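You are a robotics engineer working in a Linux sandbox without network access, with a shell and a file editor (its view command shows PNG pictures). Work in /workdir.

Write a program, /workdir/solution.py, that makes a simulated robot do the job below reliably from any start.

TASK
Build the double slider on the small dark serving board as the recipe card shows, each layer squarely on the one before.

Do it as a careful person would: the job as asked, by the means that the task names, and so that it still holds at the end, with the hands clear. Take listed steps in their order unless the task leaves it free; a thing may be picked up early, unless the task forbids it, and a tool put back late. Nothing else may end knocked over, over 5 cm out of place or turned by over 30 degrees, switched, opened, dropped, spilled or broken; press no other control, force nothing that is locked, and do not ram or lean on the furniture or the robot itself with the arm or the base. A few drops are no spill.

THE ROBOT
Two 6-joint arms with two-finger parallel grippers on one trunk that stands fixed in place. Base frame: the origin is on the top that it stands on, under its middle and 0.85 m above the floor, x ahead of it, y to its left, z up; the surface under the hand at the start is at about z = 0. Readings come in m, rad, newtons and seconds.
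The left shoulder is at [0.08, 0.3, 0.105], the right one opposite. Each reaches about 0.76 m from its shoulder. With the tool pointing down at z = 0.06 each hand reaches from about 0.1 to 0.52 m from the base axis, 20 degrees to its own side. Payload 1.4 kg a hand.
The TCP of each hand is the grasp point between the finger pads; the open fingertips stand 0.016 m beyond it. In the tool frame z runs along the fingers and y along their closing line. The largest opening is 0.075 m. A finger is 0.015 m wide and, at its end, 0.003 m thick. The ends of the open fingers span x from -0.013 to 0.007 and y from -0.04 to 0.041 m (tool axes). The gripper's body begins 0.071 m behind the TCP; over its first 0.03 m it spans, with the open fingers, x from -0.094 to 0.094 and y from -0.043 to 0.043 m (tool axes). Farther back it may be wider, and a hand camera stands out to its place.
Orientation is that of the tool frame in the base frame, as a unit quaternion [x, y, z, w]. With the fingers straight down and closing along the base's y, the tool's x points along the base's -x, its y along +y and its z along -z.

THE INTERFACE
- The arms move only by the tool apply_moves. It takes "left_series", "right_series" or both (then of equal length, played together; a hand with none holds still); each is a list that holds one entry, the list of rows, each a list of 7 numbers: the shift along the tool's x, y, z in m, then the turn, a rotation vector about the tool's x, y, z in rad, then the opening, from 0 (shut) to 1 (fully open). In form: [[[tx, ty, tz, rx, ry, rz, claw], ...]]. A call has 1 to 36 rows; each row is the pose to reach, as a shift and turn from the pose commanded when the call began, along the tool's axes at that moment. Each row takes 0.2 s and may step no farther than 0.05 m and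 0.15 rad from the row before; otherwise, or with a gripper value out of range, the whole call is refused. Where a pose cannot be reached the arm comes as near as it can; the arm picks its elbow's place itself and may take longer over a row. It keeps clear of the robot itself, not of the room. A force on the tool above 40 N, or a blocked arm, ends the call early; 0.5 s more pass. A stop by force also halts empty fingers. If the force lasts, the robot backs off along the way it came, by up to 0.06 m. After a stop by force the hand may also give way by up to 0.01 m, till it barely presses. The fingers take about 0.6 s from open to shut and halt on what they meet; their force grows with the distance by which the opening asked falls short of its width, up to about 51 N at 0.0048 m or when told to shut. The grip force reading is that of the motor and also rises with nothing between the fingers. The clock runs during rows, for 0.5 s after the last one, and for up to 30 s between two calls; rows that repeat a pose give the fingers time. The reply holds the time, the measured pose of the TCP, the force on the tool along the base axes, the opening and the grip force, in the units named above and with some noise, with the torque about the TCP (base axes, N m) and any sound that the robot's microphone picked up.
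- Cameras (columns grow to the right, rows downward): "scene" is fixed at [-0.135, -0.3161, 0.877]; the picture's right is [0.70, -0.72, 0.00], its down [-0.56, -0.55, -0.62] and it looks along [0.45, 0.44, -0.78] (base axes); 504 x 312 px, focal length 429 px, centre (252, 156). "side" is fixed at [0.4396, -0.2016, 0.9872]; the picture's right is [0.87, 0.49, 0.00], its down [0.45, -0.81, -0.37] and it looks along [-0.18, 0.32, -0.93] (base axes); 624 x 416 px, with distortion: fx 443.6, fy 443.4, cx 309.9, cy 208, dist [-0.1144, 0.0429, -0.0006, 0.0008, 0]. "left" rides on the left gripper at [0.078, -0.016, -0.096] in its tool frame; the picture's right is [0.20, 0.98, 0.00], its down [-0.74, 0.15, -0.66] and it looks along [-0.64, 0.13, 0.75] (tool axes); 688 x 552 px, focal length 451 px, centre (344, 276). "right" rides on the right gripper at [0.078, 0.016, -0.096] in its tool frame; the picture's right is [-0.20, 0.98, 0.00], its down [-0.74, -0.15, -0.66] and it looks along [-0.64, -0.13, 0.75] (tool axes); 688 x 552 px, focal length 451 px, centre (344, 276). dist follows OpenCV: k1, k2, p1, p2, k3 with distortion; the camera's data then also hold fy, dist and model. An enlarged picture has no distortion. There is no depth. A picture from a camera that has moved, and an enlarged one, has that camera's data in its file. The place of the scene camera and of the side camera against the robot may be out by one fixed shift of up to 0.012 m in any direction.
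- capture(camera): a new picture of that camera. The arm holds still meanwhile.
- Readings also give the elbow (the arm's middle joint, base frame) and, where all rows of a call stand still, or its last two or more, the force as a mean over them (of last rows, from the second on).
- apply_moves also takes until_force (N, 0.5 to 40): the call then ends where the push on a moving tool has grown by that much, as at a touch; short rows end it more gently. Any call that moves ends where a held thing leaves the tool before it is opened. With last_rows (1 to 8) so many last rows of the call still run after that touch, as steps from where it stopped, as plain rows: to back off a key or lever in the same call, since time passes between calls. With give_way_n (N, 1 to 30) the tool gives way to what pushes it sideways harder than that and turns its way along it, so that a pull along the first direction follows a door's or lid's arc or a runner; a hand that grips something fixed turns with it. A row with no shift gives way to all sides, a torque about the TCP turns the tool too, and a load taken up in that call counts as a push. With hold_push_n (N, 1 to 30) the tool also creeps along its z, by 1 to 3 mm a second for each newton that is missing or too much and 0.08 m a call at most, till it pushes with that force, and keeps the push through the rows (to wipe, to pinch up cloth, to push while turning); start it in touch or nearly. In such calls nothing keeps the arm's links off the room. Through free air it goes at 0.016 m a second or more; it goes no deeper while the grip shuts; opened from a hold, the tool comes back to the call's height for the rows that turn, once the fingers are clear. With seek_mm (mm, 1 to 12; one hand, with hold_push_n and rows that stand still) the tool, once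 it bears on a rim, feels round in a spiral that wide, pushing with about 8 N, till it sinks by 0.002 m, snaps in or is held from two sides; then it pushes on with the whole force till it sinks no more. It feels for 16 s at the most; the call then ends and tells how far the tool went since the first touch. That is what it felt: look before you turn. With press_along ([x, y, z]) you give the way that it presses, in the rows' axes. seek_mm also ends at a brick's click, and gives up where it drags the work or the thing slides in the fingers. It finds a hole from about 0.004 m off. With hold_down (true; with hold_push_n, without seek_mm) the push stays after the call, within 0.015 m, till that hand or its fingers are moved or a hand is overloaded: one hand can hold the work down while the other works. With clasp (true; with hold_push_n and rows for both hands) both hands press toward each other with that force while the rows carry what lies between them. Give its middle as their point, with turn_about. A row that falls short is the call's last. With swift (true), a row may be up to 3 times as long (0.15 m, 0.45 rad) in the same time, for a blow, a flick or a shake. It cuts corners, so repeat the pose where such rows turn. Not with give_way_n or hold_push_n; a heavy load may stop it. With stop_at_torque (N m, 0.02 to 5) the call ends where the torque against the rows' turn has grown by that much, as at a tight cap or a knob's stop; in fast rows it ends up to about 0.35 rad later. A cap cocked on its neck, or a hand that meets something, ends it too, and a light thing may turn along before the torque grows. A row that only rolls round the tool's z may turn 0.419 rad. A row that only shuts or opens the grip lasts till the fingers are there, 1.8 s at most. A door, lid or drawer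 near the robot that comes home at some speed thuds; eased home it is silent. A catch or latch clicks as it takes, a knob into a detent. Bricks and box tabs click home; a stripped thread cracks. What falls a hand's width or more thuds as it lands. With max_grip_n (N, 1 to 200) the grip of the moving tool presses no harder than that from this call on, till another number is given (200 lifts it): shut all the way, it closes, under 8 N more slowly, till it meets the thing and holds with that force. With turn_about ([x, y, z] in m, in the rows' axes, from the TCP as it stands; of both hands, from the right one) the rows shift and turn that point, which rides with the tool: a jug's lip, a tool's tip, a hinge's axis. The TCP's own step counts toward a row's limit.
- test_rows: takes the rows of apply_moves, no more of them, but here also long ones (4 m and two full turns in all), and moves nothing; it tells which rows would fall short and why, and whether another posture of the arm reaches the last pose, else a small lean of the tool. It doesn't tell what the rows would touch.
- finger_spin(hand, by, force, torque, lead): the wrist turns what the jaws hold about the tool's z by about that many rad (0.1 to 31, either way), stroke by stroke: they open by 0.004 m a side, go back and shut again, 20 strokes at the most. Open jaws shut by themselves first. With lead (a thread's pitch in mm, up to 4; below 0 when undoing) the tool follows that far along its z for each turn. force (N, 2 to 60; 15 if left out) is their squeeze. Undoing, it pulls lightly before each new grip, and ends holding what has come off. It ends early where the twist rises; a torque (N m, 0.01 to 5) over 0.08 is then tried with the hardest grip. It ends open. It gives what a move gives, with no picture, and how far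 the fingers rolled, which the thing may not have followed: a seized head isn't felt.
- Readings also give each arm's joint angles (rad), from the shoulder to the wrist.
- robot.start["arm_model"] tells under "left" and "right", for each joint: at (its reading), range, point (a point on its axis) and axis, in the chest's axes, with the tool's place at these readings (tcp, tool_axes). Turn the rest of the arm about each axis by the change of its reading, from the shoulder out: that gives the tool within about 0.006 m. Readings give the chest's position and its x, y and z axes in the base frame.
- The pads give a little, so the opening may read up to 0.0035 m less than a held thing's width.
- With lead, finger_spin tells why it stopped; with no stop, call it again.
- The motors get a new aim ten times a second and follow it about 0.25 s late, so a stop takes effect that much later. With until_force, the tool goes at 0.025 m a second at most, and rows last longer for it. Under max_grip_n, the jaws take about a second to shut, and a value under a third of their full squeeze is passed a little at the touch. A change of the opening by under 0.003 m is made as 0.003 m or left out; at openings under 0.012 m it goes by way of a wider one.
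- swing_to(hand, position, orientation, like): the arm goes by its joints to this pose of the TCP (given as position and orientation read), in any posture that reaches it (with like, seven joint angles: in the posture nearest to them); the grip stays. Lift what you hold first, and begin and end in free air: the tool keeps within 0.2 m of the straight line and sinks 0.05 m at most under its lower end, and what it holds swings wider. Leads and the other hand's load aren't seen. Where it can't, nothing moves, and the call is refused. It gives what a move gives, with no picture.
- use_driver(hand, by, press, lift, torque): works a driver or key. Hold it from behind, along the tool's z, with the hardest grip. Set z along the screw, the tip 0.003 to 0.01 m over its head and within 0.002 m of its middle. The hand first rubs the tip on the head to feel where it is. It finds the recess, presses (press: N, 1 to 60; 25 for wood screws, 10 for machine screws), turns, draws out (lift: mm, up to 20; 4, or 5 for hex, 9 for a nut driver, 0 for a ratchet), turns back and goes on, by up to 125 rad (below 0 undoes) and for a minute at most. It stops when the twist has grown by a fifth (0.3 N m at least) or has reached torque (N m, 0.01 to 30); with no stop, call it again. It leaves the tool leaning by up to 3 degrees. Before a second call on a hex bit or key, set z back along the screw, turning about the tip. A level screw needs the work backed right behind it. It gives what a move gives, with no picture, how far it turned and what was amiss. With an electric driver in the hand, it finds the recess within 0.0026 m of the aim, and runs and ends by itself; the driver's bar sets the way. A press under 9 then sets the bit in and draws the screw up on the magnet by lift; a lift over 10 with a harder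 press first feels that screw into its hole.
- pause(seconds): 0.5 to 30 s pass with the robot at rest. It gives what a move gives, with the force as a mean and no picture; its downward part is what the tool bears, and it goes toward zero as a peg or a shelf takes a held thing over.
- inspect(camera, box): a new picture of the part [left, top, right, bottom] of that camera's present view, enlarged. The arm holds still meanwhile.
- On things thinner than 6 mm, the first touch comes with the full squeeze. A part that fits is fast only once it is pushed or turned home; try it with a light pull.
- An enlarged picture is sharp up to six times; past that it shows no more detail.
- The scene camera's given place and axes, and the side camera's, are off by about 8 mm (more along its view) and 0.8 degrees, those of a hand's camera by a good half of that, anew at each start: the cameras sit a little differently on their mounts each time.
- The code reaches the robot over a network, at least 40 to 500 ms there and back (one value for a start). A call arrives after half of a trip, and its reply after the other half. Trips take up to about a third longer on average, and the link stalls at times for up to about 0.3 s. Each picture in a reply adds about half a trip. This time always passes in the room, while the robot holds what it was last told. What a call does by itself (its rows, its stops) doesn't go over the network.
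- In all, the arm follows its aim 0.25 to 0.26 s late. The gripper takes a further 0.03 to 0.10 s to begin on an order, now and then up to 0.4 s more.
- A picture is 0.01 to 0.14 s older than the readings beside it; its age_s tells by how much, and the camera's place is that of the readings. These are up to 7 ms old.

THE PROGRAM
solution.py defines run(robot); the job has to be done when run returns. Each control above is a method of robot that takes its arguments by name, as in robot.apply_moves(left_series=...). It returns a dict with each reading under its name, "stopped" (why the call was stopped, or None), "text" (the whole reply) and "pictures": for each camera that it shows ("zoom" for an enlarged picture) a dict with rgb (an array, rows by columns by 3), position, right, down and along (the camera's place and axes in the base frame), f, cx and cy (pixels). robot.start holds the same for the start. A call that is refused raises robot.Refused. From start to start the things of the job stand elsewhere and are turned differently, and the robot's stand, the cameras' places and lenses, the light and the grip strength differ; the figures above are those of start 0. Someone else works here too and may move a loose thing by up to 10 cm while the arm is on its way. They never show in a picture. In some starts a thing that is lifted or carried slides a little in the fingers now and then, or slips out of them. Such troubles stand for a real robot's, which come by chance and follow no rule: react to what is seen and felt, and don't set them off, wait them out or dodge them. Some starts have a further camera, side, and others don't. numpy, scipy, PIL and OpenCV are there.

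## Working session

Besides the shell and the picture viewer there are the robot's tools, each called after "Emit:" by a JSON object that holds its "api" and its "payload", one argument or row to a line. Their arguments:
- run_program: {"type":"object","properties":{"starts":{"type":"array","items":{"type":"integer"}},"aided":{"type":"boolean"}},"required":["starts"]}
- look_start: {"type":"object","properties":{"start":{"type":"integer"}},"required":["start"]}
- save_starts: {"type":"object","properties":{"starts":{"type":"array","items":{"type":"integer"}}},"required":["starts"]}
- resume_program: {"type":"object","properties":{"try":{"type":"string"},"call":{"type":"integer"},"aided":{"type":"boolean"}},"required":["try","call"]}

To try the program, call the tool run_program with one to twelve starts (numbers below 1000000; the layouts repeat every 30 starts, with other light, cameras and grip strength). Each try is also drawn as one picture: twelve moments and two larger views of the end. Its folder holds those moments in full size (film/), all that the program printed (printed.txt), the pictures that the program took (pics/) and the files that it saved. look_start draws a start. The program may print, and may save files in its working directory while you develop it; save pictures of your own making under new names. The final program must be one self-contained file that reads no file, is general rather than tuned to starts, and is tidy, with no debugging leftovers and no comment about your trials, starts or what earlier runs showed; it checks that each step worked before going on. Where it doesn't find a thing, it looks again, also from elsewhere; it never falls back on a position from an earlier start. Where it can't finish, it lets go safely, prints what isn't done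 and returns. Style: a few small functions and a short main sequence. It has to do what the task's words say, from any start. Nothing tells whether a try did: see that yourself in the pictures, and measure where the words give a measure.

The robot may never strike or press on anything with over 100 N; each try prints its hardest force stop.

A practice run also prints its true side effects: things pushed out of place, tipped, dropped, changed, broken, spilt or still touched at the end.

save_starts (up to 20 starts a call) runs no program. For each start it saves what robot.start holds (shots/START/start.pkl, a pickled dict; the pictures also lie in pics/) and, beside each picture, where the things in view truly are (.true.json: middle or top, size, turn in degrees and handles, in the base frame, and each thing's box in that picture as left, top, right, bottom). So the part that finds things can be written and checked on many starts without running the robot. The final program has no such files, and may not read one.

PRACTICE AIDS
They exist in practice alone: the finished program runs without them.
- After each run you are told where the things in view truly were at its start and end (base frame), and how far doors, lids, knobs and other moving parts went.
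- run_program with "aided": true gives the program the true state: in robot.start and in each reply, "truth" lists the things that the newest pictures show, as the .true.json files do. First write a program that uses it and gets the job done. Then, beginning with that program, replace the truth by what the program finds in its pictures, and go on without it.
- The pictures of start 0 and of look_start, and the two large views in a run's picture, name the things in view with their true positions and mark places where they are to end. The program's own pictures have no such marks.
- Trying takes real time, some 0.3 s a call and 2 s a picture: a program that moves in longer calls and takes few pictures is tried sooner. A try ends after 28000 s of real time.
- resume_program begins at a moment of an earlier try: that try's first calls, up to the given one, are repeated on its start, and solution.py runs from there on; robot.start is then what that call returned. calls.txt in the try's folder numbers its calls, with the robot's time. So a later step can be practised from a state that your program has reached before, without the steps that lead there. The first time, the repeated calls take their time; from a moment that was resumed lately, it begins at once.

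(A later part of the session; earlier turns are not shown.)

```bash
cd /workdir/dev; cat b.sh build.sh; wc -l p1_shapes.py p2_arm.py p3_see.py p4_job.py wrap.py; cat p1_shapes.py p2_arm.py
```

```text
sh /workdir/dev/build.sh p1_shapes.py p2_arm.py p3_see.py p4_job.py
cd /workdir/dev; cat "$@" wrap.py > ../solution.py; python3 -c "import ast;ast.parse(open('../solution.py').read())"
  158 p1_shapes.py
  196 p2_arm.py
  293 p3_see.py
  418 p4_job.py
   39 wrap.py
 1104 total
"""Builds the double slider on the serving board, one checked layer at a time.

The fixed cameras only tell where to look. Each hand camera is calibrated on its own fingers, and
every picture then refines both the arm's errors and the places of the things from their outlines.
"""
from collections import namedtuple
from itertools import product

import cv2
import numpy as np
from scipy.spatial.transform import Rotation

RECIPE = ("heel", "lettuce", "tomato", "patty", "cheddar", "patty", "cheddar", "crown")

# rings: the shape as rounded rectangles (height, half x, half y, corner radius), in metres
# colours: ranges of hue and chroma, first of its body, then of its glossy fringe
# rough: how far its outline may stray from that shape
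# tips: height of the fingertips over its underside in a grip; grip: the opening that holds it
Kind = namedtuple("Kind", "rings colours rough tips grip", defaults=(0, 0))


def disc(*profile):
    return [(z, radius, radius, radius) for z, radius in profile]


def plate(half, corner, thickness):
    return [(0, half, half, corner), (thickness, half, half, corner)]


KINDS = {
    "tray": Kind([(.005, .082, .092, .009), (.0105, .085, .095, .012), (.012, .084, .094, .011)],
                 [], .0003),
    "board": Kind([(0, .063, .063, .003), (.002, .065, .065, .004), (.018, .065, .065, .004),
                   (.02, .063, .063, .003)], [(15, 55, .15, .8)], .0003),
    "heel": Kind(disc((.0157, .0284)), [(64, 102, .1, .55)], .0005, .004, .051),
    "crown": Kind(disc((.001, .028), (.0067, .0287), (.0154, .0257), (.023, .0174), (.026, .006)),
                  [(48, 84, .5, 1.3), (40, 66, .22, .9)], .0005, .0025, .049),
    "patty": Kind(disc((0, .026), (.004, .0287), (.007, .0288), (.012, .026)),
                  [(5, 45, .12, .65)], .0015, .0025, .051),
    "tomato": Kind(disc((0, .0267), (.008, .0267)), [(0, 42, .65, 3), (-20, 8, .3, 3)], .0005, .002, .046),
    "cheddar": Kind(plate(.0267, .001, .002), [(54, 88, .55, 3)], .0007, .0045, .022),
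    "lettuce": Kind(plate(.0318, .026, .002), [(98, 135, .3, 3)], .0012, .0045, .020),
}
LIMP = ("cheddar", "lettuce")
ON_RIBS = LIMP + ("tomato",)
LOOKS_LIKE = {"crown": "cheddar", "cheddar": "cheddar"}
TRAY_FLOOR, TRAY_RIBS = .004, .012
GRIP_FORCE, FOLD_FORCE = 3.5, 10


class GiveUp(Exception):
    """The job cannot be carried on."""


def turn(yaw):
    c, s = np.cos(yaw), np.sin(yaw)
    return np.array([[c, -s, 0], [s, c, 0], [0, 0, 1]])


def wrap(angle):
    return (angle + np.pi) % (2 * np.pi) - np.pi


def surface_points(rings, count=48):
    angles = (np.arange(count) + .5) * 2 * np.pi / count
    c, s = np.cos(angles), np.sin(angles)
    return np.vstack([np.c_[np.sign(c) * (x - r) + r * c, np.sign(s) * (y - r) + r * s, np.full(count, z)]
                      for z, x, y, r in rings])


SURFACE = {name: surface_points(kind.rings) for name, kind in KINDS.items()}
HALF = {name: np.max(kind.rings, axis=0)[1:] for name, kind in KINDS.items()}
HEIGHT = {name: kind.rings[-1][0] for name, kind in KINDS.items()}


def distance_outside(name, points):
    """Signed distance of points, given in a thing's own axes, from its outline seen from above."""
    corner = HALF[name][2]
    over = np.abs(points[..., :2]) - HALF[name][:2] + corner
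    return np.linalg.norm(np.maximum(over, 0), axis=-1) + np.minimum(over.max(-1), 0) - corner


class Belief:
    """Joint Gaussian estimate of the arms' errors and the things' places."""

    def __init__(self):
        self.mean, self.cov = np.zeros(0), np.zeros((0, 0))

    def add(self, count):
        self.mean, self.cov = np.pad(self.mean, (0, count)), np.pad(self.cov, (0, count))
        return slice(len(self.mean) - count, len(self.mean))

    def reset(self, slot, values, sigma):
        self.mean[slot] = values
        self.cov[slot, :] = self.cov[:, slot] = 0
        self.loosen(slot, sigma)

    def loosen(self, slot, sigma):
        self.cov[slot, slot] += np.diag(np.square(sigma))

    def state(self):
        return self.mean.copy(), self.cov.copy()

    def restore(self, state):
        self.mean, self.cov = state[0].copy(), state[1].copy()


class Thing:
    """Something to track: x, y, z and yaw of its underside, relative to what carries it."""

    def __init__(self, belief, name):
        self.belief, self.name, self.slot = belief, name, belief.add(4)
        self.carrier, self.squeezed_to, self.ever_seen, self.lost, self.grips = None, None, False, True, 0
        belief.loosen(self.slot, [1] * 4)

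    def frame(self, mean=None):
        mean = self.belief.mean if mean is None else mean
        origin, axes = self.carrier.frame(mean) if self.carrier else (np.zeros(3), np.eye(3))
        return origin + axes @ mean[self.slot][:3], axes @ turn(mean[self.slot][3])

    def put(self, position, yaw, sigma, carrier=None, squeezed_to=None):
        origin, axes = carrier.frame() if carrier else (np.zeros(3), np.eye(3))
        self.carrier, self.squeezed_to, self.lost = carrier, squeezed_to, False
        local = [*(position - origin) @ axes, yaw - np.arctan2(axes[1, 0], axes[0, 0])]
        self.belief.reset(self.slot, local, sigma)

    def deformed(self, points):
        """Between the fingers a thing gets narrower, and a limp one folds up like a tent."""
        if not self.squeezed_to or self.name == "tomato":
            return points
        full = 2 * HALF[self.name][1]
        width = min(self.squeezed_to, full)
        ridge = (self.name in LIMP) * .45 * np.sqrt(full ** 2 - width ** 2)
        return points * [1, width / full, 1] + np.outer(ridge * np.cos(np.pi * points[:, 1] / full), [0, 0, 1])

    def drift(self):
        """How far it may shift between two looks. A folded slice rocks in the fingers, but keeps its place."""
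        if not self.squeezed_to:
            return .0003, .0003, 0, .003
        return (0, 0, 0, .02) if self.name in LIMP else (.0025, .0005, .0012, .03)

    def outside(self, points):
        origin, axes = self.frame()
        return distance_outside(self.name, (points - origin) @ axes)

    @property
    def position(self):
        return self.frame()[0]

    @property
    def yaw(self):
        return np.arctan2(*self.frame()[1][1::-1, 0])

    @property
    def top(self):
        return self.position[2] + HEIGHT[self.name]


# ---------------------------------------------------------------- arms

JOINTS = [0, 1, 3, 4, 5, 6]
FULL_OPENING = .075
FINGERTIP = np.array([-.001, 0, .016])
HAND = np.array([(.094, 0, -.08)] + [(x, side * y, -.08) for x, y in ((.094, .022), (0, .06), (-.05, .06))
                                     for side in (1, -1)])
JOINT_PLAY = np.array([6, 18, 16, 11, 11, 9]) * 1e-3
JOINT_ERROR = np.array([12, 12, 18, 65, 30, 40]) * 1e-3

# the place between the fingertips, the way the hand faces and how far the fingers lean that way
Pose = namedtuple("Pose", "tip yaw lean")


def tool_axes(yaw, lean):
    return Rotation.from_euler("ZY", [yaw, -lean]).as_matrix() * [-1, 1, -1]


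def hand_outline(pose):
    return pose.tip + (HAND - FINGERTIP) @ tool_axes(pose.yaw, pose.lean).T


def shifted(pose, back=0.0, height=None):
    tip = pose.tip - back * turn(pose.yaw)[:, 0]
    return pose._replace(tip=tip if height is None else np.r_[tip[:2], height])


class Arm:
    """One arm: kinematics with estimated joint offsets, and moves that allow for joint friction."""

    def __init__(self, robot, side, belief):
        self.robot, self.side, self.belief = robot, side, belief
        model, chest = robot.start["arm_model"][side], np.array(robot.start["chest position"])
        self.home, self.limits, self.pivots, self.hinges = (
            np.array(model[key])[JOINTS] for key in ("at", "range", "point", "axis"))
        self.pivots, self.tcp = self.pivots + chest, np.array(model["tcp"]) + chest
        self.hinges /= np.linalg.norm(self.hinges, axis=1)[:, None]
        self.axes = Rotation.from_matrix(np.transpose(model["tool_axes"])).as_matrix()
        self.slot, self.opening, self.level = belief.add(9), FULL_OPENING, np.eye(3)
        self.read(robot.start)
        self.aim, self.lead = self.joints, np.array([-JOINT_PLAY, JOINT_PLAY])
        self.blur(JOINT_ERROR, .004)

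    def blur(self, joint_sigma, shift_sigma):
        """Makes the joint offsets and the place of the tool less certain."""
        spread = np.diag(np.r_[joint_sigma * np.ones(6), [shift_sigma] * 3])
        spread[6:, :6] = -self.chain(self.joints)[2][:3] * joint_sigma
        self.belief.cov[self.slot, self.slot] += spread @ spread.T

    def read(self, reply):
        axes = Rotation.from_quat(reply[self.side + "_orientation"]).as_matrix()
        coarse = np.array(reply[self.side + "_joint angles"])[JOINTS]
        self.joints = self.solve(np.array(reply[self.side + "_position"]), axes, coarse)
        self.width = reply[self.side + "_grip_width"]

    def chain(self, joints):
        """The TCP's position, axes and Jacobian at these joint angles."""
        shift, axes, pivots, hinges = np.zeros(3), np.eye(3), [], []
        turns = Rotation.from_rotvec(self.hinges * (joints - self.home)[:, None]).as_matrix()
        for pivot, hinge, step in zip(self.pivots, self.hinges, turns):
            pivots.append(axes @ pivot + shift)
            hinges.append(axes @ hinge)
            shift, axes = pivots[-1] - axes @ step @ pivot, axes @ step
        tcp = axes @ self.tcp + shift
        return tcp, axes @ self.axes, np.hstack([np.cross(hinges, tcp - pivots), hinges]).T

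    def solve(self, tcp, axes, joints):
        for _ in range(25):
            now, now_axes, jacobian = self.chain(joints)
            error = np.r_[tcp - now, Rotation.from_matrix(axes @ now_axes.T).as_rotvec()]
            if np.abs(error).max() < 2e-5:
                break
            step = np.linalg.solve(jacobian.T @ jacobian + 1e-5 * np.eye(6), jacobian.T @ error)
            joints = joints + step / max(1, np.abs(step).max() / .4)
        return joints

    def tool(self, mean=None):
        """Where the TCP truly is, and its axes."""
        error = (self.belief.mean if mean is None else mean)[self.slot]
        tcp, axes, _ = self.chain(self.joints + error[:6])
        return tcp + error[6:], axes

    def frame(self, mean=None):
        """Axes at the fingertips that were level when the hand last gripped."""
        tcp, axes = self.tool(mean)
        return tcp + axes @ FINGERTIP, axes @ self.level

    @property
    def pose(self):
        tcp, axes = self.tool()
        yaw = np.arctan2(-axes[0, 1], axes[1, 1])
        return Pose(tcp + axes @ FINGERTIP, yaw, np.arcsin(axes[:, 2] @ turn(yaw)[:, 0]))

    def bearing(self, point):
        return np.arctan2(*(point - self.pivots[0])[1::-1])

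    def joints_for(self, pose, near):
        error, axes = self.belief.mean[self.slot], tool_axes(pose.yaw, pose.lean)
        return self.solve(pose.tip - axes @ FINGERTIP - error[6:], axes, near + error[:6]) - error[:6]

    def clearance(self, pose):
        """How far the hand stays from the trunk and from the arms' bases."""
        posts = np.array([(0, 0), self.pivots[0, :2], self.pivots[0, :2] * [1, -1]])
        return np.linalg.norm(hand_outline(pose)[:, None, :2] - posts, axis=-1).min() - .07

    def reaches(self, pose):
        bearing = self.bearing(pose.tip)
        guess = self.home + self.hinges[:, 2] * [bearing, 0, 0, 0, 0, wrap(pose.yaw - bearing)]
        joints = self.joints_for(pose, guess)
        return self.clearance(pose) > 0 \
            and np.all(np.abs(joints - self.limits.mean(1)) < np.ptp(self.limits, axis=1) / 2 - .08)

    def track(self, poses, stride):
        """Joint angles along eased straight lines through the poses."""
        path, start = [self.joints], self.pose
        for end in poses:
            swing = wrap(self.bearing(end.tip) - self.bearing(start.tip))
            swing += wrap(end.yaw - self.bearing(end.tip)) - wrap(start.yaw - self.bearing(start.tip))
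            count = max(np.linalg.norm(end.tip - start.tip) / stride, abs(swing) / .07,
                        abs(end.lean - start.lean) / .05)
            for t in (1 - np.cos(np.linspace(0, np.pi, int(count) + 2)[1:])) / 2:
                pose = Pose(start.tip + t * (end.tip - start.tip), start.yaw + t * swing,
                            start.lean + t * (end.lean - start.lean))
                path.append(np.clip(self.joints_for(pose, path[-1]), *(self.limits + [.03, -.03]).T))
            start = end
        return path[1:]

    def send(self, aims, opening, **options):
        """Plays joint aims as rows, split up where they would be too long. Tells why it stopped."""
        steps, self.opening = [], opening
        for before, aim in zip([self.aim] + aims, aims):
            motion = self.chain(before)[2] @ (aim - before)
            parts = int(max(np.linalg.norm(motion[:3]) / .045, np.linalg.norm(motion[3:]) / .135)) + 1
            steps += list(np.linspace(before, aim, parts + 1)[1:])
        for first in range(0, len(steps), 36):
            origin, axes, _ = self.chain(self.aim)
            rows = []
            for self.aim in steps[first:first + 36]:
                tcp, goal, _ = self.chain(self.aim)
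                rows.append([*(tcp - origin) @ axes, *Rotation.from_matrix(axes.T @ goal).as_rotvec(),
                             opening / FULL_OPENING])
            reply = self.robot.apply_moves(**{self.side + "_series": [np.array(rows).tolist()]}, **options)
            self.read(reply)
            if reply["stopped"]:
                self.aim = self.joints
                return reply["stopped"]
            if "out of reach" in reply["text"]:
                self.aim = self.joints + np.clip(self.aim - self.joints, *self.lead)
                return "out of reach"
        return None

    def move(self, *poses, stride=.022, opening=None):
        """Leads each joint by what its friction holds back, and learns that lead as it goes."""
        at, lead, way, aims = self.joints, self.aim - self.joints, np.zeros(6), []
        for joints in self.track(poses, stride):
            moving = np.abs(joints - at) > .0012
            way = np.where(moving, np.sign(joints - at), way)
            lead = np.where(moving, np.where(way > 0, self.lead[1], self.lead[0]), lead)
            at = np.where(moving, joints, at)
            aims.append(at + lead)
        opening = self.opening if opening is None else opening
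        stopped = self.send(aims + aims[-1:] * 3, opening)
        if not stopped:
            missed = np.clip(at - self.joints, -.006, .006)
            self.lead += .3 * missed * np.array([way < 0, way > 0])
        return stopped

    def settle(self, pose, **options):
        for _ in range(3):
            stopped = self.move(pose, **options)
            if stopped or np.linalg.norm(self.pose.tip - pose.tip) < .0012:
                break
        return stopped

    def touch_down(self):
        """Sinks in short steps until the fingertips rest lightly on something. False if nothing is there."""
        heights = [self.pose.tip[2]]
        step = np.linalg.solve(self.chain(self.joints)[2], [0, 0, -.0012, 0, 0, 0])
        aim = np.where(np.abs(step) > .0004, self.joints + np.where(step > 0, self.lead[1], self.lead[0]), self.aim)
        for count in range(1, 11):
            self.send([aim + count * step], self.opening)
            heights.append(self.pose.tip[2])
            if count > 2 and heights[-3] - heights[-1] < .0008:
                note("   touch", np.array(heights) * 1e3, LOG[-1][2][self.side + "_wrist_force"][2])
                return True
        return False

    def fingers(self, opening, force=GRIP_FORCE):
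        """Gently sets the opening, and waits until the fingers have come to rest."""
        for _ in range(4):
            before = self.width
            self.send([self.aim] * 3, opening, max_grip_n=force)
            if min(abs(self.width - before) / .0006, abs(self.width - opening) / .0015) < 1:
                break
```

```bash
cd /workdir/dev; cat p3_see.py
```

```text
# ---------------------------------------------------------------- pictures

# the side view of a finger in the tool's axes; y counts outward from its inner face
FINGER = np.array([(-.0432, 0, -.035), (-.0263, 0, -.01), (-.0065, 0, .016), (.0055, 0, .016),
                   (.0055, .0028, .016), (.006, .0058, -.004), (.0072, .0094, -.02), (.007, .0184, -.04)])
FINGER_ROOT = np.array([(.012, 0, -.065), (.012, .04, -.06), (-.05, 0, -.06)])
GRIPPER_ROW = 455
CAMERA_MOUNT = {"left": ((.0783, -.0164, -.0967), (-.5999, -.4882, 1.3035)),
                "right": ((.0782, .0162, -.0961), (-.515, -.6331, 1.6895))}
CELL = .002
TABLE = np.stack(np.meshgrid(np.arange(-.06, .68, CELL), np.arange(-.6, .6, CELL), indexing="ij"), -1)


def ramp(value, low, high):
    return np.clip((value - low) / (high - low), 0, 1)


def smooth(image, sigma):
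    return cv2.GaussianBlur(image, (0, 0), sigma)


def sample(image, pixels, border=cv2.BORDER_REPLICATE):
    pixels = np.clip(pixels, -1e4, 1e4).astype(np.float32)
    return cv2.remap(image, pixels[..., 0], pixels[..., 1], cv2.INTER_LINEAR, borderMode=border)


def blank_out(mask, pixels, margin):
    hull = cv2.convexHull(np.clip(pixels, -1e4, 1e4).astype(np.int32))
    cv2.fillConvexPoly(mask, hull, 0)
    cv2.polylines(mask, [hull], True, 0, 2 * margin)


def given_camera(picture):
    axes = np.transpose([picture[key] for key in ("right", "down", "along")])
    return np.array(picture["position"]), Rotation.from_matrix(axes).as_matrix()


class View:
    """A picture with its camera. Hue and chroma come from channel ratios, which shade hardly changes."""

    def __init__(self, picture, hand=None):
        self.rgb, self.hand, self.given = smooth(picture["rgb"].astype(np.float32), .8), hand, given_camera(picture)
        self.focal = np.array([picture["f"], picture.get("fy", picture["f"])])
        self.centre = np.array([picture["cx"], picture["cy"]]) - .5
        self.distortion, self.reach = picture.get("dist"), .46 if hand else 3
        log = np.log(self.rgb + 8)
        red, yellow = log[..., 0] - log[..., 1], log[..., 1] - log[..., 2]
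        grey = (np.hypot(red, yellow) < .25) & (np.abs(self.rgb.max(-1) - 145) < 100)
        if grey.mean() > .02:
            red, yellow = red - np.median(red[grey]), yellow - np.median(yellow[grey])
        self.hue, self.chroma, self.light = np.degrees(np.arctan2(yellow, red)), np.hypot(red, yellow), log.mean(-1)
        self.free = np.pad(np.ones(np.subtract(self.light.shape, 8), np.uint8), 4)
        self.off_board, self.maps = np.ones_like(self.free), {}

    def camera(self, mean=None):
        if not self.hand:
            return self.given
        (tcp, axes), (offset, turned) = self.hand.arm.tool(mean), self.hand.mount
        return tcp + axes @ offset, axes @ turned

    def project(self, points, camera):
        local = (points - camera[0]) @ camera[1]
        ray = local[..., :2] / np.maximum(local[..., 2:], 1e-3)
        if self.distortion is not None:
            square = np.minimum(np.square(ray).sum(-1, keepdims=True), 1.5)
            ray = ray * (1 + self.distortion[0] * square + self.distortion[1] * square ** 2)
        return ray * self.focal + self.centre

    def speckle(self):
        xx, yy, xy = (cv2.Sobel(smooth(np.log(self.rgb.mean(-1) + 20), 3), -1, *order)
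                      for order in ((2, 0), (0, 2), (1, 1)))
        return ramp(smooth(np.abs(np.abs(xx + yy) / 2 - np.hypot((xx - yy) / 2, xy)), 4), .0014, .0028)

    def within(self, first, last, low, high):
        if (first, last) not in self.maps:
            self.maps[first, last] = ramp(np.minimum(self.hue - first, last - self.hue), -5, 5) \
                * ramp(self.chroma, .6 * low, 1.4 * low) * ramp(self.chroma, 1.15 * high, .85 * high)
        return self.maps[first, last]

    def likeness(self, name):
        """How much each pixel looks like the thing. On the board only its speckle tells a patty."""
        if name not in self.maps:
            if name == "tray":
                self.maps[name] = .9 * self.light - self.chroma
            elif name == "speckle":
                self.maps[name] = self.speckle()
            else:
                self.maps[name] = self.within(*KINDS[name].colours[0])
        if name == "patty" and not self.off_board.all():
            return self.maps[name] * np.maximum(self.off_board, self.likeness("speckle"))
        return self.maps[name]


class HandCamera:
    """A hand camera. It learns where it sits from the outlines of the fingers in its first pictures."""

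    def __init__(self, arm):
        self.arm, self.finger_views = arm, []
        offset, turned = CAMERA_MOUNT[arm.side]
        self.nominal = self.mount = np.array(offset), Rotation.from_rotvec(turned).as_matrix()
        self.last_place, axes, _ = arm.chain(arm.joints)
        position, given_axes = given_camera(arm.robot.start["pictures"][arm.side])
        self.tool_in_camera = (self.last_place - position) @ given_axes, given_axes.T @ axes

    def capture(self, empty):
        arm = self.arm
        view = View(arm.robot.capture(camera=arm.side)["pictures"][arm.side], self)
        place = view.given[0] + view.given[1] @ self.tool_in_camera[0]
        arm.joints = arm.solve(place, view.given[1] @ self.tool_in_camera[1], arm.joints)
        share = min(1, .3 + np.linalg.norm(place - self.last_place) / .15)
        arm.blur(.004 * share, .0012 * share)
        self.last_place = place
        if empty and len(self.finger_views) < 5:
            self.finger_views.append((view, arm.width))
            before, self.mount = self.mount, self.find_mount()
            arm.blur(0, np.linalg.norm(self.mount[0] - before[0]))
        finger = np.vstack([FINGER, FINGER_ROOT]) + [0, arm.width / 2, 0]
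        for side in (1, -1):
            blank_out(view.free, view.project(finger * [1, side, 1], self.mount), 6)
        view.free[GRIPPER_ROW:] = 0
        return view

    def find_mount(self):
        offset, turned = self.nominal
        along = np.tile(np.diff(FINGER, axis=0), (6, 1))
        edge = np.tile(FINGER[:-1], (6, 1)) + along * np.linspace(.1, .9, 6).repeat(len(FINGER) - 1)[:, None]
        for span, count, blur in ((.013, 27, 2.), (.0015, 13, 1.), (.0003, 7, .8)):
            steps = np.linspace(-span, span, count)
            trials, score = offset + np.stack(np.meshgrid(steps, steps, steps), -1).reshape(-1, 1, 3), 0
            for (view, width), side in product(self.finger_views, ([1, 1, 1], [1, -1, 1])):
                image = smooth(np.sqrt(view.rgb + 4), blur)
                points, ahead = ((p + [0, width / 2, 0]) * side for p in (edge, edge + .01 * along))
                normal = (view.project(ahead, self.nominal) - view.project(points, self.nominal))[:, ::-1]
                normal *= [blur, -blur] / np.linalg.norm(normal, axis=1)[:, None]
                pixels = view.project(points, (trials, turned))
                contrast = np.abs(sample(image, pixels + normal) - sample(image, pixels - normal)).mean(-1)
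                score = score + np.tanh(contrast / .7).sum(1)
            offset = trials[np.argmax(score), 0]
        return offset, turned


def silhouette(view, thing, camera):
    """Evenly spaced points of the thing's outline in the view: own axes, pixels and outward normals."""
    origin, axes = thing.frame()
    points = SURFACE[thing.name]
    pixels = view.project(origin + points @ axes.T, camera)
    hull = cv2.convexHull(pixels.astype(np.float32), returnPoints=False)[:, 0]
    hull = np.r_[hull, hull[0]]
    length = np.r_[0, np.cumsum(np.linalg.norm(np.diff(pixels[hull], axis=0), axis=1))]
    stops = np.linspace(0, length[-1], int(np.clip(length[-1] / 7, 24, 160)), endpoint=False)
    points = thing.deformed(np.stack([np.interp(stops, length, points[hull, k]) for k in range(3)], 1))
    pixels = view.project(origin + points @ axes.T, camera)
    tangent = np.roll(pixels, -1, 0) - np.roll(pixels, 1, 0)
    return points, pixels, tangent[:, ::-1] * [1, -1] / (np.linalg.norm(tangent, axis=1)[:, None] + 1e-9)


def in_front(view, thing, camera):
    origin, axes = thing.frame()
    depth = (origin + SURFACE[thing.name] @ axes.T - camera[0]) @ camera[1][:, 2]
    return depth.min() > .02 and np.linalg.norm(origin - camera[0]) < view.reach


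def find_edges(view, name, pixels, normals, reach):
    """Searches along each normal for the place where the thing's colour ends."""
    steps = np.arange(-reach - 4, reach + 5)
    lines = pixels[:, None] + normals[:, None] * steps[:, None]
    rgb, like = sample(view.rgb, lines), sample(view.likeness(name), lines)
    for fringe in KINDS[name].colours[1:]:
        like = np.maximum(like, sample(view.within(*fringe), lines) * sample(view.off_board | (name == "tomato"), lines))
    if name == "board":
        like = like * (.4 + .6 * ramp(sample(view.chroma, lines), .2, .42))
    drop = np.clip((like[:, :-8] + like[:, 1:-7] - like[:, 7:-1] - like[:, 8:]) / 2, 0, 1)
    slope = np.linalg.norm(rgb[:, 2:] - rgb[:, :-2], axis=-1)
    rows, best = np.arange(len(rgb)), np.argmax(drop * np.sqrt(slope[:, 3:-3]), axis=1)
    before, peak, after = (slope[rows, best + k] for k in (2, 3, 4))
    fine = np.clip(.5 * (before - after) / np.minimum(before - 2 * peak + after, -1e-6), -1, 1)
    return drop[rows, best] > .3, steps[best + 4] + fine


Trace = namedtuple("Trace", "thing points pixels normals noise shown")
# the share of the visible outline that has an edge, and the share of the outline that is visible
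Support = namedtuple("Support", "fit cover", defaults=(0, 0))


def trace(view, things, wanted, reach):
    """The edges found around the visible part of each wanted thing's outline."""
    camera, free, traces = view.camera(), view.free.copy(), []
    outlines = {thing: silhouette(view, thing, camera) for thing in things if in_front(view, thing, camera)}
    for thing in sorted(outlines, key=lambda t: (not t.squeezed_to, t.name == "tray", -t.top)):
        (points, pixels, normals), clear = outlines[thing], free.copy()
        for other in outlines:
            if other is not thing and other.name == LOOKS_LIKE.get(thing.name):
                blank_out(clear, outlines[other][1], 6)
        shown = sample(clear, pixels[None], cv2.BORDER_CONSTANT)[0] > 0
        blank_out(free, pixels, 6)
        if thing in wanted and shown.sum() >= 8:
            found, gap = find_edges(view, thing.name, pixels[shown], normals[shown], reach)
            edges = pixels[shown] + normals[shown] * gap[:, None]
            rough = max(KINDS[thing.name].rough, .0012 if thing.squeezed_to else 0)
            noise = max(1., rough * view.focal[0] / np.linalg.norm(thing.position - camera[0]))
            traces.append(Trace(thing, points[shown][found], edges[found], normals[shown][found], noise, shown))
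    return traces


def misfits(view, traces, mean):
    camera, gaps = view.camera(mean), []
    for t in traces:
        origin, axes = t.thing.frame(mean)
        gaps.append(((view.project(origin + t.points @ axes.T, camera) - t.pixels) * t.normals).sum(1))
    return gaps


def align(view, belief, things, wanted):
    """Fits the arm's errors and the wanted things' places to the picture; gives each thing's Support."""
    prior, weight = belief.mean.copy(), np.linalg.inv(belief.cov)
    for reach in (36, 24, 14, 9, 7):
        traces = trace(view, things, wanted, reach)
        if not traces:
            belief.mean = prior
            return {}
        owners = {view.hand.arm} | {owner for t in traces for owner in (t.thing, t.thing.carrier) if owner}
        noise = np.concatenate([np.full(len(t.points), t.noise) for t in traces])
        gaps = np.concatenate(misfits(view, traces, belief.mean))
        jacobian, step = np.zeros((len(gaps), len(prior))), np.zeros(len(prior))
        for k in np.concatenate([np.r_[owner.slot] for owner in owners]):
            nudged = belief.mean + 1e-6 * (np.arange(len(prior)) == k)
            jacobian[:, k] = (np.concatenate(misfits(view, traces, nudged)) - gaps) / 1e-6
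        for scale in (reach / 2, reach / 4, reach / 7):
            trust = 1 / (1 + np.square((gaps + jacobian @ step) / np.maximum(scale, noise))) / np.square(2.5 * noise)
            hessian = weight + jacobian.T @ (jacobian * trust[:, None])
            step = -np.linalg.solve(hessian, weight @ (belief.mean - prior) + jacobian.T @ (trust * gaps))
        belief.mean = belief.mean + step
    belief.cov = np.linalg.inv(hessian)
    return {t.thing: Support((np.abs(gaps) < 1.2 + 1.5 * t.noise).sum() / t.shown.sum(), t.shown.mean())
            for t, gaps in zip(traces, misfits(view, traces, belief.mean))}


def ribbing(view, tray):
    """How clearly the tray shows ribs that run along its length."""
    origin, axes = tray.frame()
    steps = np.arange(-.07, .07, .001)
    plane = np.stack(np.meshgrid(steps, steps, [TRAY_RIBS], indexing="ij"), -1)[:, :, 0]
    pixels = view.project(origin + plane @ axes.T, view.camera())
    bare = cv2.erode(sample(view.free * (view.chroma < .35), pixels, cv2.BORDER_CONSTANT), np.ones((7, 7)))
    across, along = (np.sum(np.abs(slope) * bare) for slope in np.gradient(sample(view.light, pixels)))
    return ramp((across - along) / (bare.sum() + 300), .02, .045)


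def filling(view, thing):
    """The share of the thing's outline that is filled with its colour."""
    pixels = silhouette(view, thing, view.camera())[1]
    inside = pixels.mean(0) + np.array([.3, .55, .8])[:, None, None] * (pixels - pixels.mean(0))
    free = sample(view.free, inside, cv2.BORDER_CONSTANT)
    return (sample(view.likeness(thing.name), inside) * free).sum() / max(free.sum(), 1)


Candidate = namedtuple("Candidate", "score name position yaw")


def candidates(view, name, height, free):
    """Places at that height where the picture, seen from above, has the thing's colour in its shape."""
    camera, rise = view.camera(), HEIGHT[name] * (.5 if name == "crown" else .8)
    near = np.abs(TABLE - camera[0][:2]) < view.reach
    plane = TABLE[near[:, 0, 0]][:, near[0, :, 1]]
    plane = np.dstack([plane, np.full(plane.shape[:2], height + rise)])
    pixels = view.project(plane, camera)
    valid = sample(free.astype(np.float32), pixels, cv2.BORDER_CONSTANT)
    valid *= np.linalg.norm(plane - camera[0], axis=-1) < view.reach
    like = sample(smooth(view.likeness(name), 1), pixels) * valid
    span = int(np.hypot(*HALF[name][:2]) / CELL) + 8
    cells = np.stack(np.meshgrid(*[np.arange(-span, span + 1) * CELL] * 2, [0], indexing="ij"), -1)[:, :, 0]
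    found = []
    for yaw in np.radians(np.arange(0, {"tray": 180, "board": 90, "cheddar": 90, "lettuce": 90}.get(name, 1), 9)):
        distance, means, cover = distance_outside(name, cells @ turn(yaw)), [], 1
        for band in ((distance > -.03) & (distance < -.001), (distance > .003) & (distance < .012)):
            seen, total = (cv2.filter2D(image, -1, band / band.sum(), borderType=0) for image in (valid, like))
            means, cover = means + [total / (seen + .01)], np.minimum(cover, seen)
        score = (means[0] - means[1]) * ramp(cover, .1, .7)
        peaks = np.argwhere((score > .35) & (score == cv2.dilate(score, np.ones((21, 21)))))
        found += [Candidate(score[i, j], name, plane[i, j] - [0, 0, rise], yaw) for i, j in peaks]
    return found


def distinct(found, spacing):
    """The best candidates, without those that repeat a better one."""
    kept = []
    for new in sorted(found, key=lambda c: -c.score):
        if not any(np.linalg.norm(new.position - old.position) < spacing
                   and (new.name != "tray" or np.cos(2 * (new.yaw - old.yaw)) > -.7) for old in kept):
            kept.append(new)
    return kept
```

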